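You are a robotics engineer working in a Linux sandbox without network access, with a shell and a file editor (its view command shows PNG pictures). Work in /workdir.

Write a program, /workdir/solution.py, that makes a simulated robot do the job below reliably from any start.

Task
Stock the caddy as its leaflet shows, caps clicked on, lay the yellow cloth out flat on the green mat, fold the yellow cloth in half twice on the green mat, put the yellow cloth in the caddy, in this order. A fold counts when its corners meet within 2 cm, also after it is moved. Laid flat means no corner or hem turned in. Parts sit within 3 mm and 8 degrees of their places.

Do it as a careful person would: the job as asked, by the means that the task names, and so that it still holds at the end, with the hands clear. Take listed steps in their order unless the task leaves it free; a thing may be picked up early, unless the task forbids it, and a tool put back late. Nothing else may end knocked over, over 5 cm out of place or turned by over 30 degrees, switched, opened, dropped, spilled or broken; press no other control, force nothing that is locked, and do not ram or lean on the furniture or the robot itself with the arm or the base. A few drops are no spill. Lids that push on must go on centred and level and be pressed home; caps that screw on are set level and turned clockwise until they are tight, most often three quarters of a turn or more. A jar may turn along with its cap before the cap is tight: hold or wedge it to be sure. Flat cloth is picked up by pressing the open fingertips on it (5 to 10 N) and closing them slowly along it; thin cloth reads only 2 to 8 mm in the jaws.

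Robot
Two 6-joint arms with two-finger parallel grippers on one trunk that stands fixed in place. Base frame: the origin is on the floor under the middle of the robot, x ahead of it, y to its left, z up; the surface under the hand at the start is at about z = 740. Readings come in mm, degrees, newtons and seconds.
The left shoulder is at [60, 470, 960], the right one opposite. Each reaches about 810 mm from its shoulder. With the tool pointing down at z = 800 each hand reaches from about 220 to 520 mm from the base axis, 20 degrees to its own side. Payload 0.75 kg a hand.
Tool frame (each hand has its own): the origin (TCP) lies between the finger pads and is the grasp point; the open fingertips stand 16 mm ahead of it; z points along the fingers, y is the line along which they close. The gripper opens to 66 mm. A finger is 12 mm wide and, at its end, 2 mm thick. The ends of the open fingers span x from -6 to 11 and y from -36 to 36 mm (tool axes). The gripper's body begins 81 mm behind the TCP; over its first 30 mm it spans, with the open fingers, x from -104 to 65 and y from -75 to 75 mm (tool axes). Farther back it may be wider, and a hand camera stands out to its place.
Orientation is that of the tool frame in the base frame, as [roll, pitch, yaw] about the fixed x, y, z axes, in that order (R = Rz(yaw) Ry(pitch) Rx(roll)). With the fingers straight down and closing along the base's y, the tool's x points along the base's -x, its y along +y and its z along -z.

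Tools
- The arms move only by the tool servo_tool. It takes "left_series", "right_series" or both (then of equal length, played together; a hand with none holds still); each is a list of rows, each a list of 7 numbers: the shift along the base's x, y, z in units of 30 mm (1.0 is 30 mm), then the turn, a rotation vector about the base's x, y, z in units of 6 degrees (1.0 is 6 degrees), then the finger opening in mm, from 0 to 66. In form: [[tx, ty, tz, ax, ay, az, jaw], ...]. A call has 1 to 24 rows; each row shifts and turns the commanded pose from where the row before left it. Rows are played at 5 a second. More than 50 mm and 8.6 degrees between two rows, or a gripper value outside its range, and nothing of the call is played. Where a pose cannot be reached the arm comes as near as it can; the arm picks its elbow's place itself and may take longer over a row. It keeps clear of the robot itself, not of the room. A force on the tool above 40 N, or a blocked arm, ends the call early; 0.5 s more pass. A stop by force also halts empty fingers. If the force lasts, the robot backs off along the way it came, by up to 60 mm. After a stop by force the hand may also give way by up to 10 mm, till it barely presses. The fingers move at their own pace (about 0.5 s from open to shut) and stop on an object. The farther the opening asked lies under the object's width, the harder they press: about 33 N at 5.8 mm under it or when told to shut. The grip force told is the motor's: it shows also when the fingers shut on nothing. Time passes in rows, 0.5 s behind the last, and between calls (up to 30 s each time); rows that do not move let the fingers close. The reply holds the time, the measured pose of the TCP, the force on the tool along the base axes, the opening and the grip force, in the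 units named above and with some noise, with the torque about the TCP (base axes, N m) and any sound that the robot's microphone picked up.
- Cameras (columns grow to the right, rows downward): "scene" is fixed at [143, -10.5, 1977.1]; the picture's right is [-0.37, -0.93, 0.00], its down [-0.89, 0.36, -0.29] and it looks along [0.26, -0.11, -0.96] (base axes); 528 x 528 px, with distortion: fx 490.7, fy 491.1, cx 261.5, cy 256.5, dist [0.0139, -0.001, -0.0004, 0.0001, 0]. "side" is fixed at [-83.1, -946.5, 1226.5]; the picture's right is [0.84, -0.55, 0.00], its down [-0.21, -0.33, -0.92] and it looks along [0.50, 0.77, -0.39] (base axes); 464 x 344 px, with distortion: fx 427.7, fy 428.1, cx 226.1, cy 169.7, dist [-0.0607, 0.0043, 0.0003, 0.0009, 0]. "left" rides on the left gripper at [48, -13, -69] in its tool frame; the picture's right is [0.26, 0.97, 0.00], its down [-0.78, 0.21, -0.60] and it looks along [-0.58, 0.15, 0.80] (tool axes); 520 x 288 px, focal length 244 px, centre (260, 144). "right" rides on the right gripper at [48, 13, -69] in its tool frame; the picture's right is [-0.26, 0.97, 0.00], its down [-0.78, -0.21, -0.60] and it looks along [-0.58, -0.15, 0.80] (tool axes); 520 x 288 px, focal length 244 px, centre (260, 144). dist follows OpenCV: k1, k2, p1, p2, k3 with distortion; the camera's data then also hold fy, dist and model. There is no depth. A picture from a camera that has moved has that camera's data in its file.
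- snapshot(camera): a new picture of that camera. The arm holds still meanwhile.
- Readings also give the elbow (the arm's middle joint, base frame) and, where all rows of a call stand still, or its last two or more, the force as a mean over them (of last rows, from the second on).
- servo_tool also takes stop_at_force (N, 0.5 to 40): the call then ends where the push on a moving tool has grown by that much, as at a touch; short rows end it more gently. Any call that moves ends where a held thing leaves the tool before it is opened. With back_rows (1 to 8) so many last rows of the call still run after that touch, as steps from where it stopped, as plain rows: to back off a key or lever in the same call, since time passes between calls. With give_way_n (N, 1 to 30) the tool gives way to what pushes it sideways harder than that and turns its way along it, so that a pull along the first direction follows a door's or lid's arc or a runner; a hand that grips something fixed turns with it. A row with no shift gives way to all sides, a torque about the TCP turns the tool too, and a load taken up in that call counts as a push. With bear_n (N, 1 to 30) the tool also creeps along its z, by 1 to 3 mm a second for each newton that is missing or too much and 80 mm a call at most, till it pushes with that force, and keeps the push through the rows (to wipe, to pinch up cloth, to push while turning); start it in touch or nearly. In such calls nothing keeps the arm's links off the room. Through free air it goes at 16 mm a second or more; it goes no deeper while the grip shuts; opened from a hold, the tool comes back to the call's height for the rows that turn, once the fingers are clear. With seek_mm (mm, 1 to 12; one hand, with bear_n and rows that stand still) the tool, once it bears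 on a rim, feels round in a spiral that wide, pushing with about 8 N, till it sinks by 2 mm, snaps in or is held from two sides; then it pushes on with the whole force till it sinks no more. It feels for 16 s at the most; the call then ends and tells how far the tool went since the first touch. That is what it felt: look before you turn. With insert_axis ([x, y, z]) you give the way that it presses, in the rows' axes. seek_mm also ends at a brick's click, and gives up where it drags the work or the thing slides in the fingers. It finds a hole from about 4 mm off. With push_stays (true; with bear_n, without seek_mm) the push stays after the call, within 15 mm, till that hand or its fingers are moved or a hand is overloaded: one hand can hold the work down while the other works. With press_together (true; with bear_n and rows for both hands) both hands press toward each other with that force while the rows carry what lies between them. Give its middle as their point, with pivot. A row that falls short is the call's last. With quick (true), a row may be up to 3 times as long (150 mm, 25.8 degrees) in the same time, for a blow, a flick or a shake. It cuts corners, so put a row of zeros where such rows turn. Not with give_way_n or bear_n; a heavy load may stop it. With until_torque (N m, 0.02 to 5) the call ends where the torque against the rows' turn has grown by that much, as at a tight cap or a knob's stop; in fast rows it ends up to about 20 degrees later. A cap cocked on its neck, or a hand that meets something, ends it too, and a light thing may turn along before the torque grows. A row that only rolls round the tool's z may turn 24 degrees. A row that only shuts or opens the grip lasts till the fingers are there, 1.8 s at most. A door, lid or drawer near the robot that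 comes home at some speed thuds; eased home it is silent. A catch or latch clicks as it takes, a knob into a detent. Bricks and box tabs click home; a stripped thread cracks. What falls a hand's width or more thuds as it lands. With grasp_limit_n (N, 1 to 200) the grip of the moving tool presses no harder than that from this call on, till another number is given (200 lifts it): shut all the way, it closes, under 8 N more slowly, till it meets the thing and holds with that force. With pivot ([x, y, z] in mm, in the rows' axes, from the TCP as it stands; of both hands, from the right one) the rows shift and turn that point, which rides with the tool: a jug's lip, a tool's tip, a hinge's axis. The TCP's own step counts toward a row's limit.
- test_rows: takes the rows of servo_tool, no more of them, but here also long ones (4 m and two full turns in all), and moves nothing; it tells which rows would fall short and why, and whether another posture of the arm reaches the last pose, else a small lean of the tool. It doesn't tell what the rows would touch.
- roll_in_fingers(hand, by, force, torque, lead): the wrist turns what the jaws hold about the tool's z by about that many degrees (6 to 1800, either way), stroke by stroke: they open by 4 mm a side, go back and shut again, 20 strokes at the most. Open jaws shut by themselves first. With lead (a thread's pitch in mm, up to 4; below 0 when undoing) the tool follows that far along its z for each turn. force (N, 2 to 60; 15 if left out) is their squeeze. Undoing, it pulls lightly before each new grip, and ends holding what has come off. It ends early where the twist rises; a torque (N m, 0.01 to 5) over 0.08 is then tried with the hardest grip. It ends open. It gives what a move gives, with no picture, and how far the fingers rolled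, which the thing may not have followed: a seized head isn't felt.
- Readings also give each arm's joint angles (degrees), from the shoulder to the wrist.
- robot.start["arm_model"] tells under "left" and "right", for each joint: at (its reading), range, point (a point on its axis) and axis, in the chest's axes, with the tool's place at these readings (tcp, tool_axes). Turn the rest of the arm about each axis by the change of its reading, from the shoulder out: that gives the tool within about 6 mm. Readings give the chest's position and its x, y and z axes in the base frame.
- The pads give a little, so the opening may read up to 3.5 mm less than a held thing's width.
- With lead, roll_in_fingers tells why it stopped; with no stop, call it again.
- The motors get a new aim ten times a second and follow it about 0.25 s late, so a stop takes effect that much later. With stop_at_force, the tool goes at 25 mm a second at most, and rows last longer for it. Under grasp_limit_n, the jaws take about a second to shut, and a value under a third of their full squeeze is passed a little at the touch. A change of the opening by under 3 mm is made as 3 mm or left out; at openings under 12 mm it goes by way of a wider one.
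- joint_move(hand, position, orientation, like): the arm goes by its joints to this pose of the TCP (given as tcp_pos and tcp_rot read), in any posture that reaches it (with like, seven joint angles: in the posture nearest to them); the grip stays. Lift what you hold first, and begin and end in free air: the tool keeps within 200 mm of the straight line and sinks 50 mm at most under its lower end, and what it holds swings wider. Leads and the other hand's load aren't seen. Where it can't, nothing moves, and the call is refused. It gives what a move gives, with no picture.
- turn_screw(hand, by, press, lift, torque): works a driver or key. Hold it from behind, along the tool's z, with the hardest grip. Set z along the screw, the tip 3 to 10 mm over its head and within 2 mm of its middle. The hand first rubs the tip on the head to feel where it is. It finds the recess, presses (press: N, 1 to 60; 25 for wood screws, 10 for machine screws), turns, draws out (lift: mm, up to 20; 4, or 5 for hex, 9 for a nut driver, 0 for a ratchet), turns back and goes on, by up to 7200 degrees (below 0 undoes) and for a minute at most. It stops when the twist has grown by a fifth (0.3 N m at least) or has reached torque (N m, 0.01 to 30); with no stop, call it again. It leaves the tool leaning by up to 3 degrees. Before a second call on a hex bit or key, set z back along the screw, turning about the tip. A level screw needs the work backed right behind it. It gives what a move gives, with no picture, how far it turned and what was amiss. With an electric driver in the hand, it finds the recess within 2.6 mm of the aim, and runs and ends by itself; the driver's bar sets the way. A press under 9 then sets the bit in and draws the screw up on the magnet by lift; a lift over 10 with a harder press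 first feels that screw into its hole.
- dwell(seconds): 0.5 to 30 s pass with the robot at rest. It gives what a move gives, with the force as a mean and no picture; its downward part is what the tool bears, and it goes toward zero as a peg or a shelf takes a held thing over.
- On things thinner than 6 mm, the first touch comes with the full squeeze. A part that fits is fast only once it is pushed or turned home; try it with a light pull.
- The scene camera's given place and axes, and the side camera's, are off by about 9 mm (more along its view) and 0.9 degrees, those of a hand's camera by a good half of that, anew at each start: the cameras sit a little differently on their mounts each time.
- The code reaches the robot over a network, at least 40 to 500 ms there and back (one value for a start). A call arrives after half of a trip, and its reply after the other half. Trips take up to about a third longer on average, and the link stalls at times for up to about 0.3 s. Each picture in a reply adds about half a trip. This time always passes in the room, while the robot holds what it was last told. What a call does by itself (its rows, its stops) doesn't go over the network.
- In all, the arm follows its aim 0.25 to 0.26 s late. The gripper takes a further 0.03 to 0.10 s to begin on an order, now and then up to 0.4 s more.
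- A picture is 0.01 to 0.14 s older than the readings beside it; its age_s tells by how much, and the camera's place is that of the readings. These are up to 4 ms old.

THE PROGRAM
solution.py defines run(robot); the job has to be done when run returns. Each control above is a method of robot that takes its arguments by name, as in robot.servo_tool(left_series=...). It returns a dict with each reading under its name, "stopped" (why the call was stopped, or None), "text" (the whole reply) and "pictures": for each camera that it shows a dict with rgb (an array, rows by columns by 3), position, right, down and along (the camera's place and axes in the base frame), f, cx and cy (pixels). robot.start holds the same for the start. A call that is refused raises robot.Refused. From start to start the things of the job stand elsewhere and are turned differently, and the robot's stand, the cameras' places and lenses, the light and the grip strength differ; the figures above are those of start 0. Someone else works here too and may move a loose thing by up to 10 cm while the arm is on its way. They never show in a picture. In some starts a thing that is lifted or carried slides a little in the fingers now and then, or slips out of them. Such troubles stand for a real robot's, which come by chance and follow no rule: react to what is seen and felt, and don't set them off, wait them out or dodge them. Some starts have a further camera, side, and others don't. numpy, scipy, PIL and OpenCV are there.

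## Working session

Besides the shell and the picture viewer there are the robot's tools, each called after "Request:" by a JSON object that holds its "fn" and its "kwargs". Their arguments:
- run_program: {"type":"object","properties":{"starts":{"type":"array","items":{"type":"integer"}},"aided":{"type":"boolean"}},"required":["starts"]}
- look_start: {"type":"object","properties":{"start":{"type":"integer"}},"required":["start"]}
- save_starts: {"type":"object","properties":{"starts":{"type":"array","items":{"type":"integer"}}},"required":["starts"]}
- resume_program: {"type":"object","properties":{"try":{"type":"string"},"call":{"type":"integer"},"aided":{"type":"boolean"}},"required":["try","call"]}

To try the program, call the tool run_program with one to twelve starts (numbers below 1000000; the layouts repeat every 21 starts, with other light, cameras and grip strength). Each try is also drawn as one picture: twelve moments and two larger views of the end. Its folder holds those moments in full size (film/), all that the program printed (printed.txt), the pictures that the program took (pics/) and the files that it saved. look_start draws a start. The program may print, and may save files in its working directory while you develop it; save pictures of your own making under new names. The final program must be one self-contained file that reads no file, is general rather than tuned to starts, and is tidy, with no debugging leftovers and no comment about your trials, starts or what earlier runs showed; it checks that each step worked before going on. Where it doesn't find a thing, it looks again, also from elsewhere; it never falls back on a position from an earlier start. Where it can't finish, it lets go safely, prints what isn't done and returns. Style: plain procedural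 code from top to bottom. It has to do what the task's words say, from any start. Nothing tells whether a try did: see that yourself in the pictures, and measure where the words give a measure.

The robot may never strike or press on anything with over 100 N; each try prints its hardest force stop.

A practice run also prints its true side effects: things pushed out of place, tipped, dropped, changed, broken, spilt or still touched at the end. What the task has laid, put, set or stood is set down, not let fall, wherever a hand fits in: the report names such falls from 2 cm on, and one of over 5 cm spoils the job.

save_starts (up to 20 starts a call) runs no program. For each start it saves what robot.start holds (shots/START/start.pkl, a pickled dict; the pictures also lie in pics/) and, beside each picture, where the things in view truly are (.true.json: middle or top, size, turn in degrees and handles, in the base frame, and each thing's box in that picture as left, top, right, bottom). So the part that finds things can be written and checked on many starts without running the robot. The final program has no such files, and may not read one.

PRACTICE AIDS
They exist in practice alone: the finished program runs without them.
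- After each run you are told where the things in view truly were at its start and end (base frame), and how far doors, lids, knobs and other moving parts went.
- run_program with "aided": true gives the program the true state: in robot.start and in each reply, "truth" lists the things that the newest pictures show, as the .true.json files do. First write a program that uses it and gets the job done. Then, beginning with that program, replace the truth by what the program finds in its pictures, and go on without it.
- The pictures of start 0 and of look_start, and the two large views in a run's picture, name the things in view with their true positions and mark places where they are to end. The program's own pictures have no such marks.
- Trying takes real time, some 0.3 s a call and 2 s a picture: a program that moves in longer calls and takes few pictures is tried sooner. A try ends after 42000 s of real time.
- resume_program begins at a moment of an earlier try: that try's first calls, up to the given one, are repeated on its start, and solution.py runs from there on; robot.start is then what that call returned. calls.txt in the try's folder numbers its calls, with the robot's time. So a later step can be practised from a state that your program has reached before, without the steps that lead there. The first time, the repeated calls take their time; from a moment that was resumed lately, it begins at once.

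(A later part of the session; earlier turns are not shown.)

```bash
cd /workdir && ls && wc -l src/*.py
```

```text
b.sh
build.py
cal1.pkl
cal1.py
cal2.py
cal3.py
cq.py
cr.py
cs.py
cv.py
dev.py
devlog.py
e1.py
e2.py
e3.py
e4.py
e5.py
e6.py
e7.py
ed.py
err.txt
exp
fake.py
final.py
fing.py
fing2.py
flat.pkl
fz.py
kc.py
kz.py
lint.py
lv.py
m2.py
mg.py
mkcal.py
mont.py
ms.py
nf.py
offl.py
ov.py
pics
pol.py
pr.py
reg.py
replay.py
rs.py
runs
sh.py
shots
sol_063.py
solution.py
src
src_050
src_053
src_059
src_062
src_063
src_pre063
start0
strip.py
t1.py
t10.py
t100.py
t101.py
t102.py
t103.py
t104.py
t105.py
t106.py
t107.py
t108.py
t109.py
t11.py
t110.py
t111.py
t112.py
t113.py
t114.py
t115.py
t116.py
t117.py
t118.py
t12.py
t13.py
t14.py
t15.py
t16.py
t17.py
t18.py
t19.py
t2.py
t20.py
t21.py
t22.py
t23.py
t24.py
t25.py
t26.py
t27.py
t28.py
t29.py
t3.py
t30.py
t31.py
t32.py
t33.py
t34.py
t4.py
t40.py
t41.py
t42.py
t43.py
t44.py
t45.py
t46.py
t47.py
t48.py
t49.py
t5.py
t50.py
t51.py
t52.py
t53.py
t54.py
t55.py
t56.py
t57.py
t58.py
t59.py
t6.py
t60.py
t61.py
t62.py
t63.py
t64.py
t65.py
t66.py
t67.py
t68.py
t69.py
t7.py
t70.py
t71.py
t72.py
t73.py
t74.py
t75.py
t76.py
t77.py
t78.py
t79.py
t8.py
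t80.py
t81.py
t82.py
t83.py
t84.py
t85.py
t86.py
t87.py
t88.py
t89.py
t9.py
t90.py
t91.py
t92.py
t93.py
t94.py
t95.py
t96.py
t97.py
t98.py
t99.py
two.sh
v
v.sh
   275 src/calib.py
    81 src/cam.py
   370 src/cloth.py
   542 src/fold.py
   107 src/kin.py
    51 src/main.py
   175 src/motion.py
   205 src/parts.py
   518 src/stock.py
    78 src/survey.py
  2402 total
```

```bash
cd /workdir && cat src/fold.py
```

```text
# ---------------------------------------------------------------- spreading the cloth

PATIENCE = 3300.0  # seconds after which nothing is begun anew


def elapsed():
    return S["reading"]["time"] - S["robot"].start["time"]


def leeway():
    """How many mm more of a flaw are put up with as the time runs out."""
    return np.interp(elapsed() / PATIENCE, (0.3, 0.88, 1), (0, 2.5, 16))


def top_grips(hand, depth, tip, margin):
    """Pinches near a tip with both fingers well on the cloth, which take its top layer: cost, azimuth and pose of each."""
    places, grips = tip + grid(*[np.arange(-99, 100, 3)] * 2, 0), []
    for azimuth in radial(hand, tip) + np.arange(-120, 121, 15):
        ends = [side * PINCH_OPENING / 2 * towards(azimuth + 90) for side in (-1, 1)]
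        costs = np.linalg.norm(places - tip, axis=1) + sum(4 * np.maximum(0, margin - depth(places + end)) for end in ends)
        for lean in range(0, 41, 10):
            pose = tip_pose(places[costs.argmin()], azimuth, lean)
            grips.append((effort(hand, pose) + lean / 4 + (costs.min() - 45) / 3, azimuth, pose))
    return [grip for grip in grips if grip[0] < 100]


def tip_costs(outline):
    """The outline's tips: index, cost, and how nearly each lies at a place that was held last (0 to 1)."""
    return [(i, cost + 25 * (outline[i, 0] < S["front"] + 6),
             max((ramp(np.linalg.norm((outline[i] - place)[:2]), 105, 75) for place in S["held"]), default=0))
            for i, cost in tips_of(outline)]


def likely_hems(outline, area):
    """Pairs of tips, the likeliest ends of a hem first: cost and both indices.

    On a cloth that is nearly open, a short side is a hem with a fold across it, and holding that would keep the fold."""
    tips, pairs, per_mm_short = tip_costs(outline), [], 0.15 + 0.65 * ramp(area, 0.62, 0.72)
    for a, cost_a, stale_a in tips:
        for b, cost_b, stale_b in tips:
            line = outline[b] - outline[a]
            length = np.linalg.norm(line)
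            if 165 < length < SIDE + 18:
                off = np.cross(np.roll(outline, -a, 0)[:(b - a) % len(outline)] - outline[a], line)[:, 2] / length
                unlike_hem = min(0.7 * off.max() - 0.15 * off.min(), 60) + per_mm_short * abs(SIDE - length)
                (least, corner), (most, _) = sorted([(cost_a, a), (cost_b, b)])
                halving = unit(outline[corner - 20] + outline[(corner + 20) % len(outline)] - 2 * outline[corner])
                diagonal = ramp(abs(halving @ line) / length, 0.88, 0.96) * ramp(least, 35, 20)
                pairs.append((unlike_hem + 1.4 * least + 0.6 * most + 40 * diagonal
                              + 60 * stale_a * stale_b + 14 * (stale_a + stale_b), a, b))
    return sorted(pairs)


def best_pair(chart, margin):
    """Poses for both hands at the likeliest ends of a hem that they can reach, or None."""
    outline, depth, known, lowest, best = outline_of(chart), depth_map(chart), {}, 260, None
    for cost, *ends in likely_hems(outline, area_of(chart))[:10]:
        for left, right in (ends, ends[::-1]):
            along = unit(outline[right] - outline[left])
            if cost < lowest and along[1] < 0.35:
                options = []
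                for (hand, side), i in zip(LEFTWARD.items(), (left, right)):
                    if (hand, i) not in known:
                        known[hand, i] = top_grips(hand, depth, outline[i], margin)
                    options.append([(grip_cost + abs(wrap(azimuth - heading(side * along))) / 6, pose)
                                    for grip_cost, azimuth, pose in known[hand, i]])
                choices = [(cost + 0.4 * (a[0] + b[0]), {"left": a[1], "right": b[1]}) for a in options[0] for b in options[1]]
                lowest, best = next((choice for choice in sorted(choices, key=lambda choice: choice[0])
                                     if choice[0] < lowest and keep_apart(choice[1])), (lowest, best))
    dbg("  hem", round(lowest), best is not None)
    return best


def best_tip(chart):
    """The pose for the one hand that best takes a tip of the cloth."""
    outline, depth = outline_of(chart), depth_map(chart)
    options = [(cost + 30 * stale + 0.7 * grip_cost + 60 * (hand == "right"), {hand: pose})
               for i, cost, stale in tip_costs(outline) for hand in HANDS
               for grip_cost, _, pose in top_grips(hand, depth, outline[i], 18)]
    if not options:
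        raise Stuck("the cloth lies out of reach")
    return min(options, key=lambda option: option[0])[1]


def take_tips(poses):
    """Pinches the cloth at these poses, once more with a hand that has missed it. True if all hold it."""
    if not touch_down(poses, 6):
        return False
    close_on_cloth(poses)
    for hand, pose in poses.items():
        if not holds(hand):
            let_go([hand], PINCH_OPENING + 8, 5)
            pinch({hand: pose}, 8)
    return all(holds(hand) for hand in poses)


def trail_out(hand):
    """Lifts the cloth by the tip that one hand holds and trails it out on the mat beside the caddy. True if it did."""
    tip, R = tip_of(hand), tool_pose(hand)[1]
    start = on_mat(112, max(165, -80 - S["caddy"][1]))
    if hand == "left":
        path = [place for place, _ in trail(start + 352 * towards(81), towards(81), 320)]
    else:
        path = [start + [60, 85, 220], start + [30, 135, 35]]
    poses = [carried(hand, place, tool_frame(radial(hand, place), 0)) for place in path]
    if not (go(hand, carried(hand, tip + 70 * UP, R), carried(hand, at(tip, TABLE + 220), R), *poses, step=32) and holds(hand)):
        return False
    S["held"] = [tip_of(hand)]
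    let_go([hand])
    return True


def laying_way(direction, half):
    """The stations that lay the cloth out along a direction, within reach and clear of the stocked caddy, or None.

    They end with a short step back, lest the strip of cloth beyond the pinches be dragged under."""
    for aside in int(max(281, 146 + half)) + np.arange(0, 40, 8):
        end = on_mat(305 if direction[0] > 0 else 80, aside)
        path = [place for place, _ in trail(end, direction, 250)[:4]] + [
            end - back * direction + height * UP for back, height in ((45, 56), (0, 45), (10, 18), (14, 5))]
        way = [line_poses(place, 0, half) for place in path]
        p, R = way[-1]["right"]
        if R[2, 2] < -0.68 and clearance(GRIPPER @ R.T + p) > 11:
            return way
    return None


def undo_pinches(direction):
    """Opens the fingers while they press on the cloth and move on, which draws the pinched pleats flat again."""
    follow({hand: [shifted(tool_pose(hand), (TABLE + 2 - tip_of(hand)[2]) * UP)] for hand in HANDS})
    press(HANDS, 3)
    follow({hand: [shifted(tool_pose(hand), 36 * direction)] for hand in HANDS},
           step=10, jaws=dict.fromkeys(HANDS, PINCH_OPENING), rest=1, push=-3 * UP)
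    lift_off(HANDS)


def lay_out(middle, turn_over):
    """Lifts the cloth with both hands and lays it out, the held edge last. True if it was laid.

    Unless the cloth is turned over by this, the way that edge went is noted for smoothing it."""
    line, yaw, half = held_line()
    far, shift, stations = (line - middle) @ towards(yaw) > 0, on_mat(175, 285) - line, []
    for share in np.linspace(0, 1, 6):
        frames = {hand: blend(tool_pose(hand), (line, LEVEL_HOLD[hand]), share)[1] for hand in HANDS}
        stations.append(line_poses(line + share * shift + (60 + 270 * share**0.5) * UP, yaw * (1 - share), half, frames))
    if not carry(stations):
        return False
    stretch()
    half = held_line()[2]
    away = bool(far != turn_over and half < SIDE / 2 and laying_way(towards(0), half))
    direction, same_side_up = towards(0 if away else 180), away == far
    way = laying_way(direction, half)
    dbg("  lay", direction[0].round(), "same" if same_side_up else "over", "asked over" if turn_over else "")
    if not (way and carry(way if same_side_up else way[:-1], 26) and all(holds(hand) for hand in HANDS)):
        return False
    S["held"] = [tip_of(hand) for hand in HANDS]
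    if same_side_up:
        undo_pinches(direction)
        S["laid"] = direction
    else:
        let_go(HANDS)
    return True


def smooth(corners, direction):
    """Draws the cloth against a direction by the two corners on that side, which pulls out the hem opposite."""
    pair = sorted(sorted(corners, key=lambda corner: corner @ direction)[:2], key=lambda corner: -corner[1])
    across, strokes = unit(pair[0] - pair[1]), {}
    length = 55 if direction[0] < 0 else np.clip(corners[:, 0].min() - S["front"], 20, 55)
    for (hand, side), corner in zip(LEFTWARD.items(), pair):
        start = corner + 24 * direction - 22 * side * across
        strokes[hand] = start, start - length * direction + 10 * side * across
    slide(strokes)


def corner_tips(outline, corners):
    """The outline's points that stick out farthest towards the corners, and how far each falls short of the others."""
    tips = outline[np.argmax(outline @ (corners - corners.mean(0)).T, 0)]
    spans = np.linalg.norm(tips[:, None] - tips, axis=2).sum(1)
    return tips, np.maximum((np.median(spans) - spans) / 1.7, np.linalg.norm(corners - tips, axis=1))


def blunt_end(outline, corner, middle):
    """The outline's point nearest to where a corner should be, and the direction from there into the cloth."""
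    edge = outline[np.linalg.norm(outline - corner, axis=1).argmin()]
    return edge, unit(edge - corner + 10 * unit(middle - corner))


def rub_corner(outline, corner, middle):
    """Rubs a blunt corner inwards, which rolls out what is tucked under it, and then outwards."""
    edge, inward = blunt_end(outline, corner, middle)
    stroke = [edge + by * inward for by in (11, 2 * np.linalg.norm(edge - corner) + 28, 2)]
    dbg("  rub", corner.round(), np.linalg.norm(edge - corner).round(), edge.round())
    slide({min(HANDS, key=lambda hand: stance(hand, stroke, radial(hand, edge))): stroke}, 4)


def iron_corner(outline, corner, middle):
    """Brushes a curled corner outwards and presses it flat, with a fingertip on either side of its crease."""
    edge, inward = blunt_end(outline, corner, middle)
    gap = np.linalg.norm(edge - corner)
    crease = corner + max(gap, 12) * inward
    run_up, height = (2 * gap + 6, 5) if gap > 9 else (20, 10)
    (cost, lean), azimuth, hand = min(
        (np.add(stance(hand, [crease, crease + run_up * inward], heading(inward) + side + by), [abs(by) / 3, 0]).tolist(),
         heading(inward) + side + by, hand) for hand in HANDS for side in (-90, 90) for by in (0, -20, 20, -42, 42))
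    pose = tip_pose(crease, azimuth, lean)
    dbg("  iron", hand, round(cost), lean, round(azimuth), corner.round(), round(gap, 1))
    if cost < 110 and hover({hand: shifted(pose, run_up * inward)}, 9):
        if (go(hand, *[shifted(pose, run_up * inward + z * UP) for z in (30, height)], step=26)
                and go(hand, shifted(pose, 3.5 * UP), shifted(pose, UP), step=8)):
            press([hand], 8)
        lift_off([hand])
        swing({hand: PARKED[hand]}, OPEN)


def lift_and_lay(views, middle, chart, one_handed, turn_over):
    """Takes the cloth by a hem, or else by one tip, and lays it down more open, keeping off the places held last."""
    poses = not one_handed and best_pair(chart, 12 if area_of(chart) > 0.56 else 16) or best_tip(chart)
    dbg("  grips", [(h, (p + R @ FINGERTIP).round()[:2], round(heading(np.cross(R[:, 1], UP)))) for h, (p, R) in poses.items()])
    swing({hand: PARKED[hand] for hand in HANDS if hand not in poses})
    S["laid"] = None
    if not hover(poses, PINCH_OPENING):
        S["held"] += [pose[0] for pose in poses.values()]
    elif has_moved(views, middle, poses):
        S["held"] = []
    elif not take_tips(poses):
        S["held"] += [pose[0] for hand, pose in poses.items() if not holds(hand)]
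        let_go(poses)
    elif not (lay_out(middle, turn_over) if len(poses) == 2 else trail_out(*poses)):
        dbg("fold: dropped", [reading(h, "gripper_width") for h in HANDS])
        set_down(poses)
        S["held"] = []


def out_of_square(corners):
    return abs(np.linalg.norm(corners[0] - corners[2]) - np.linalg.norm(corners[1] - corners[3]))


def over_caddy(place):
    return off_caddy(place) < 10


def take_out_of_caddy(middle, attempt):
    """Pinches the cloth where it lies in the caddy, at another place with each attempt, and puts it back on the mat."""
    place = to_caddy(middle) + 60 * towards(90 + 137 * attempt)
    place = from_caddy(TRAY_MIDDLE + np.clip(place - TRAY_MIDDLE, -45, 45) * [1, 1, 0]) + 8 * UP
    poses = {"right": tip_pose(place, S["caddy"][2], 10)}
    swing({"left": PARKED["left"]})
    if hover(poses, OPEN) and pinch(poses, 10):
        go("right", shifted(tool_pose("right"), 230 * UP))
        trail_out("right")
    set_down(poses)
    S["held"] = []


def spread_cloth():
    """Lays the cloth out flat. Returns its corners, with the views that show them.

    The cloth keeps its creases. A corner that is creased under comes open only once the cloth lies the other way up."""
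    S["laid"], done, misses, near_misses = None, [], 0, 0
    for attempt in range(300):
        views, middle = find_cloth()
        chart = cloth_chart(views, middle, FLAT)
        area, outline = area_of(chart), outline_of(chart)
        corners, flaw = rectangle_of(outline)
        tips, gaps = corner_tips(outline, corners)
        strokes, ironed, gap = done.count("smooth"), done.count("iron"), gaps.max()
        shortfall, allowance = SIDE - sides_of(corners).min(), max(leeway(), np.interp(near_misses, (0, 10, 40), (0, 1, 2)))
        slack = allowance + 2 * bool(ironed)
        report("see %d" % attempt); dbg("  area", round(area, 2), "flaw", round(flaw, 1), sides_of(corners).round(), sides_of(tips).min().round(), gaps.round())
        placed = np.abs(middle - on_mat(185, 300)).max() < 75 and to_caddy(corners)[:, 1].min() > CADDY_HIGH[1] + 8
        square = placed and shortfall < 9 + slack and out_of_square(corners) < 20 + allowance
        sharp = max(flaw, gap) < 7.5 + allowance
        flat = square and sharp and sides_of(tips).min() > SIDE - 11 - slack
        if flat and ironed:
            print(f"The cloth lies flat, with its corners within {gap:.0f} mm of a square's.")
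            return corners, views
        if elapsed() > 1.05 * PATIENCE:
            break
        near_misses += area > 0.94
        spread_out = area > 0.9 and shortfall < 12 and (strokes or S["laid"] is None or flat)
        can_smooth = S["laid"] is not None and shortfall < 80 and gap < 45 and area > (0.7, 0.88, 0.88, 2)[strokes]
        if spread_out and gap > 11 and done.count("rub") < 2 + (gap > 22) and not ironed:
            rub_corner(outline, corners[gaps.argmax()], middle)
            done.append("rub")
        elif spread_out and gap < 24 and ironed < 1 + (gap < 11 and not (sharp and can_smooth)):
            for i in np.flatnonzero((gaps > 5.5) | (np.arange(4) == np.argmax(corners @ towards(135)))):
                iron_corner(outline, corners[i], middle)
            done.append("iron")
        elif can_smooth and (sharp or not (square and ironed)):
            smooth(np.where(gaps[:, None] > 24, tips, corners), S["laid"] * (-1)**strokes)
            done.append("smooth")
        elif over_caddy(middle):
            take_out_of_caddy(middle, attempt)
        else:
            misses = 0 if area > 0.58 else misses + 1
            chart = chart if area > 0.78 else cloth_chart(views, middle, HEAPED)
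            one_handed = area < 0.4 and not S["held"] or misses % 7 == 6
            lift_and_lay(views, middle, chart, one_handed, "rub" in done and gap > 11)
            done = []
    raise Stuck("the cloth could not be laid out flat")


# ---------------------------------------------------------------- folding the cloth and putting it away

END_OPENING, SCOOP_OPENING = 56.0, 36.0


def side_of(corners, azimuth):
    """The middle of the side that faces an azimuth, and the direction from there into the cloth."""
    middles = (corners + np.roll(corners, -1, 0)) / 2
    i = np.argmax(middles @ towards(azimuth))
    return middles[i], unit(middles[i - 2] - middles[i])


def into_caddy(view):
    """The view with the caddy's walls left out, and with its pale floor standing in for the mat."""
    feet = from_caddy(np.array([[-1, -1, 0], [1, -1, 0], [1, 1, 0], [-1, 1, 0]]) * (CADDY_HIGH - 2))
    walls = [np.vstack([ends, ends + CADDY_HIGH[2] * UP]) for ends in np.stack([feet, np.roll(feet, 1, 0)], 1)]
    return dict(blanked(view, walls, 2), maps={"mat": colour_map(view, "pale")})


def overshoot(corners):
    """How far the second fold, if it has just been made, has carried the upper corners past the lower ones."""
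    if "lower corner" not in S:
        return 0
    corner, along = S.pop("lower corner")
    return (corner - corners[np.linalg.norm(corners - corner, axis=1).argmin()]) @ along


def top_layer_lag(corners):
    """Looks closely at the pad's loose corners. Returns how far the top one lies within the layers under it.

    The top layer is the plain surface that ends at the pad's outline or at the shadow under its own hem."""
    i, steps = np.argmax(corners @ towards(45)), np.arange(-55, 20.0)
    corner, axes = corners[i] + 12 * UP, [unit(corners[i] - corners[i - k]) for k in (1, 3)]
    view = peer_at(corner - 18 * sum(axes), [0, -1, -2])
    pixels = project(view, corner + steps[:, None, None] * axes[0] + steps[:, None] * axes[1])
    cloth = sample(colour_map(view, "cloth"), pixels) > 0.4
    shade = np.log(ndimage.gaussian_filter(sample(view["rgb"][..., :2].mean(2), pixels), 0.8) + 5)
    plain = ndimage.binary_opening(cloth & (ndimage.grey_closing(shade, 9) - shade < 0.06), np.ones((9, 9)))
    if not plain.any():
        return np.inf
    top, all_layers = np.argwhere(largest_patch(plain)), np.argwhere(cloth)
    tip = top[top.sum(1).argmax()]
    dbg("  lag", all_layers[(all_layers > tip - 25).all(1)].max(0) - tip)
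    return np.linalg.norm(all_layers[(all_layers > tip - 25).all(1)].max(0) - tip)


def see_folded(folds):
    """Looks at the cloth. Returns its corners and the views if it lies folded so many times with its edges flush."""
    views, middle = find_cloth()
    height = 2 + 4 * folds
    if over_caddy(middle):
        views, height = [into_caddy(view) for view in views], height + TRAY_MIDDLE[2]
    corners, flaw = rectangle_of(outline_of(cloth_chart(views, middle, (height,))))
    sides = np.sort(sides_of(corners)) - SIDE / np.array([2, 2, folds, folds])
    if folds == 1:
        excess = flaw - 7.8, -8 - sides.min(), sides[1] - 9, sides[3] - 14
    else:
        excess = flaw - 14, -13 - sides.min(), sides.max() - 16, overshoot(corners) - 14.5
    report("FOLD%d" % folds); dbg("  area", 0, "flaw", round(flaw, 1), sides_of(corners).round(), corners[:, :2].round().tolist(), np.round(excess))
    flush = max(excess) < leeway()
    print(f"Fold {folds} {'lies flush' if flush else 'is askew'}; its edges are straight within {flaw:.0f} mm.")
    return (corners, views) if flush else None


def ready(poses, opening, corners, views):
    """Brings these hands over their poses. True if they have got there and the cloth still lies where it was seen."""
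    swing({hand: PARKED[hand] for hand in HANDS if hand not in poses})
    return hover(poses, opening) and not has_moved(views, corners.mean(0), poses)


def fold_first(corners, views):
    """Pinches the middles of both side hems, so that the halves hang together, and lays them down. True if laid."""
    poses = {}
    for hand, side in LEFTWARD.items():
        edge, inward = side_of(corners, 90 * side)
        place = edge + 14 * inward + 0.7 * towards(0)
        poses[hand] = tip_pose(place, heading(inward), stance(hand, [place], heading(inward), GRIPPER)[1])
    if not ready(poses, PINCH_OPENING, corners, views):
        return False
    if not pinch(poses):
        let_go(HANDS)
        return False
    line, yaw, half = held_line()
    end = at([S["front"] + 48, max(0.4 * S["front"] + 16, S["caddy"][1] + 290)], TABLE)
    way = [line_poses(place, 0, half + 1, {hand: turn([0, -tilt, 0]) @ LEVEL_HOLD[hand] for hand in HANDS})
           for place, tilt in trail(end, towards(180), 125, 20, 70)]
    level = {hand: turn(yaw * UP) @ LEVEL_HOLD[hand] for hand in HANDS}
    laid = (carry([line_poses(line + height * UP, yaw, half + 1, level) for height in (80, 165)] + way[:1], 24)
            and carry(way[1:], 20) and all(holds(hand) for hand in HANDS))
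    shots()
    if laid:
        S["held"] = [tip_of(hand) for hand in HANDS]
        let_go(HANDS)
    else:
        set_down(HANDS)
    return laid


def end_grip(end, along):
    """For the left hand's pinch across the middle of the strip's end: its cost, its lean and its pose.

    The inner finger stands on the cloth, and a slight tilt brings the outer one down on the mat."""
    across = np.cross(along, UP)
    place = end + 18 * along + 6 * across
    cost, lean = min((lean + effort("left", tip_pose(place, heading(across), lean)), lean) for lean in range(0, 36, 5))
    p, R = tip_pose(place + 2 * UP, heading(across), lean)
    return cost, lean, pose_with(FINGERTIP, p + R @ FINGERTIP, turn(4.5 * across) @ R)


def take_end(pose, along):
    """Pins both layers with the inner finger and sweeps their hems up against it with the outer one. True if they are held."""
    if touch_down({"left": pose}, 2):
        shift_with_fingers("left", 20 * along - UP, np.arange(SHUT, END_OPENING - 3, 4)[::-1], grasp_limit_n=200)
        still(["left"], [SHUT] * 2)
        dbg("pinch", [("left", tip_of("left"), reading("left", "gripper_width"))])
    if not holds("left"):
        let_go(["left"])
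    return holds("left")


def fold_second(corners, views):
    """Takes the strip's right end by both hems and turns it over onto the left end. True if turned."""
    (end, along), far = side_of(corners, -90), side_of(corners, 90)[0]
    across = np.cross(along, UP)
    cost, lean, pose = end_grip(end, along)
    if cost > 150 or not ready({"left": pose}, END_OPENING, corners, views) or not take_end(pose, along):
        return False
    start = at(tip_of("left"), TABLE)
    goal = far - 27 * along + ((start - end) @ across + 4) * across
    report("pinched"); dbg("  lean", lean, "tip", (start - end).round(1), "end", end.round(), "far", far.round())
    # Too much lean would bring the tilted hand in line with the forearm, where the wrist cannot follow.
    arc = [carried("left", start + share * (goal - start) + height * UP,
                   turn(-tilt * across) @ turn(max(0, lean - 8) * min(1, 3 * share) * along) @ pose[1])
           for share, height, tilt in ((0.08, 40, 10), (0.28, 72, 25), (0.5, 80, 40), (0.72, 66, 50), (0.9, 38, 50),
                                       (1, 20, 50))]
    bared = np.array([end + a * along + b * across for a in range(10, 46, 5) for b in range(-55, 56, 10)])
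    both = go("left", *arc[:3], step=18) and holds("left") and shows_cloth(bared) < 0.15
    report("mid"); dbg("  left behind", shows_cloth(bared))
    if not (both and go("left", *arc[3:], step=18) and go("left", arc[-1]) and holds("left")):
        dbg("fold: back")
        go("left", *arc[2::-1], shifted(pose, 14 * UP), step=18)
        let_go(["left"])
        return False
    shots(); report("over"); dbg("  tip", tip_of("left"), tip_of("left") - goal)
    shift_with_fingers("left", -20 * tool_pose("left")[1][:, 1], (11, 21, 31, 41))
    go("left", shifted(tool_pose("left"), 55 * along), step=12)
    lift_off(["left"])
    shots(); report("open")
    S["lower corner"], S["held"] = (max(corners, key=lambda corner: corner @ (across - along)), along), []
    return True


def tilted(azimuth, tilt):
    """Fingers one above the other, tilted from straight down towards an azimuth, with the motor to the right of it."""
    return turn(tilt * towards(azimuth - 90)) @ tool_frame(azimuth - 90, 0)


def scoop(corners, views):
    """Slips the right hand's lower finger just under the folded edge and takes all four layers. True if it holds them."""
    edge, inward = side_of(corners, -90)
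    lower = FINGERTIP + [0, -SCOOP_OPENING / 2, 0]
    S["askew"] = min(range(0, -33, -8), key=lambda by: -by / 3 + effort(
        "right", pose_with(lower, edge + 12 * inward, tilted(heading(inward) + by, 50))))
    R = tilted(heading(inward) + S["askew"], 50)
    poses = {"right": pose_with(lower, edge - 10 * inward, R)}
    p = poses["right"][0]
    dbg("  scoop", S["askew"], strain("right", shifted(poses["right"], 20 * inward)), wrist_span("right", poses["right"]), clearance(GRIPPER @ R.T + p))
    if clearance(GRIPPER @ R.T + p) < 4 or not ready(poses, SCOOP_OPENING, corners, views):
        return False
    for bite in (6.5, 11) if touch_down(poses, 3) else ():
        for _ in range(2):
            p, R = tool_pose("right")
            go("right", (p + (edge + bite * inward - p - R @ lower) * [1, 1, 0], R), step=8, push=-0.5 * UP)
        dbg("  scooped", tool_pose("right")[0] + tool_pose("right")[1] @ lower - edge)
        if close_on_cloth(poses) and reading("right", "gripper_width") > 3.1:
            return True
        still(poses, np.linspace(12, SCOOP_OPENING, 4))
    let_go(poses)
    return False


def draw_into_caddy(views):
    """Trails the held pad over the caddy's wall and lays it on the floor inside. True if it was held to the end."""
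    caddy, score = search_caddy(views[0], S["caddy"], 120)
    dbg("  caddy", caddy - S["caddy"], round(score, 2))
    if score > 0.7 and np.linalg.norm((caddy - S["caddy"])[:2]) > 14:
        S["caddy"] = caddy
    tip, azimuth = tip_of("right"), S["caddy"][2] + 90
    stations = [(tip - 25 * towards(azimuth) + 20 * UP, 50)] + [
        (from_caddy(np.array([TRAY_MIDDLE[0], y, height])), tilt)
        for y, height, tilt in ((min(to_caddy(tip)[1] - 110, 150), 72, 48), (10, 72, 42), (-25, 58, 36), (-52, 38, 30),
                                (-64, 24, 30))]
    way = [carried("right", place, turn(-10 * towards(azimuth) * (i > 1)) @ tilted(azimuth + S["askew"], tilt))
           for i, (place, tilt) in enumerate(stations)]
    done = go("right", *way[:2], step=20) and go("right", *way[2:], step=16) and holds("right")
    shots(); report("laid"); dbg("  tip", to_caddy(tip_of("right")))
    if done:
        let_go(["right"], 24)
    else:
        set_down(["right"])
    return done


def lies_in_caddy(corners):
    return (np.abs(to_caddy(corners) - TRAY_MIDDLE)[:, :2] < TRAY_HALF + 5).all()


def put_in_caddy(corners, views):
    return lies_in_caddy(corners) or scoop(corners, views) and draw_into_caddy(views)


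def again_until(step, seen, look_again):
    """Tries a step on the cloth as it was seen, and while it fails, on the cloth as it is seen anew. True if it worked."""
    for _ in range(3):
        if not seen or step(*seen):
            return bool(seen)
        seen = look_again()
    return False


def lies_neatly_in_caddy():
    seen = see_folded(2)
    if not (seen and lies_in_caddy(seen[0])):
        return False
    lag = top_layer_lag(seen[0])
    print(f"The cloth lies in the caddy; its top corner is seen {lag:.0f} mm within its outline.")
    return lag < 21.5 + min(leeway(), 2)


def stow_cloth():
    """Lays the cloth flat, folds it twice and puts it in the caddy; begins anew if a fold turns out askew."""
    while not (again_until(fold_first, spread_cloth(), spread_cloth)
               and again_until(fold_second, see_folded(1), lambda: see_folded(1))
               and again_until(put_in_caddy, see_folded(2), lambda: see_folded(2))
               and lies_neatly_in_caddy()):
        if elapsed() > 0.93 * PATIENCE:
            raise Stuck("the cloth could not be folded with its corners meeting and put in the caddy")
        print("The cloth is laid out anew.")
```

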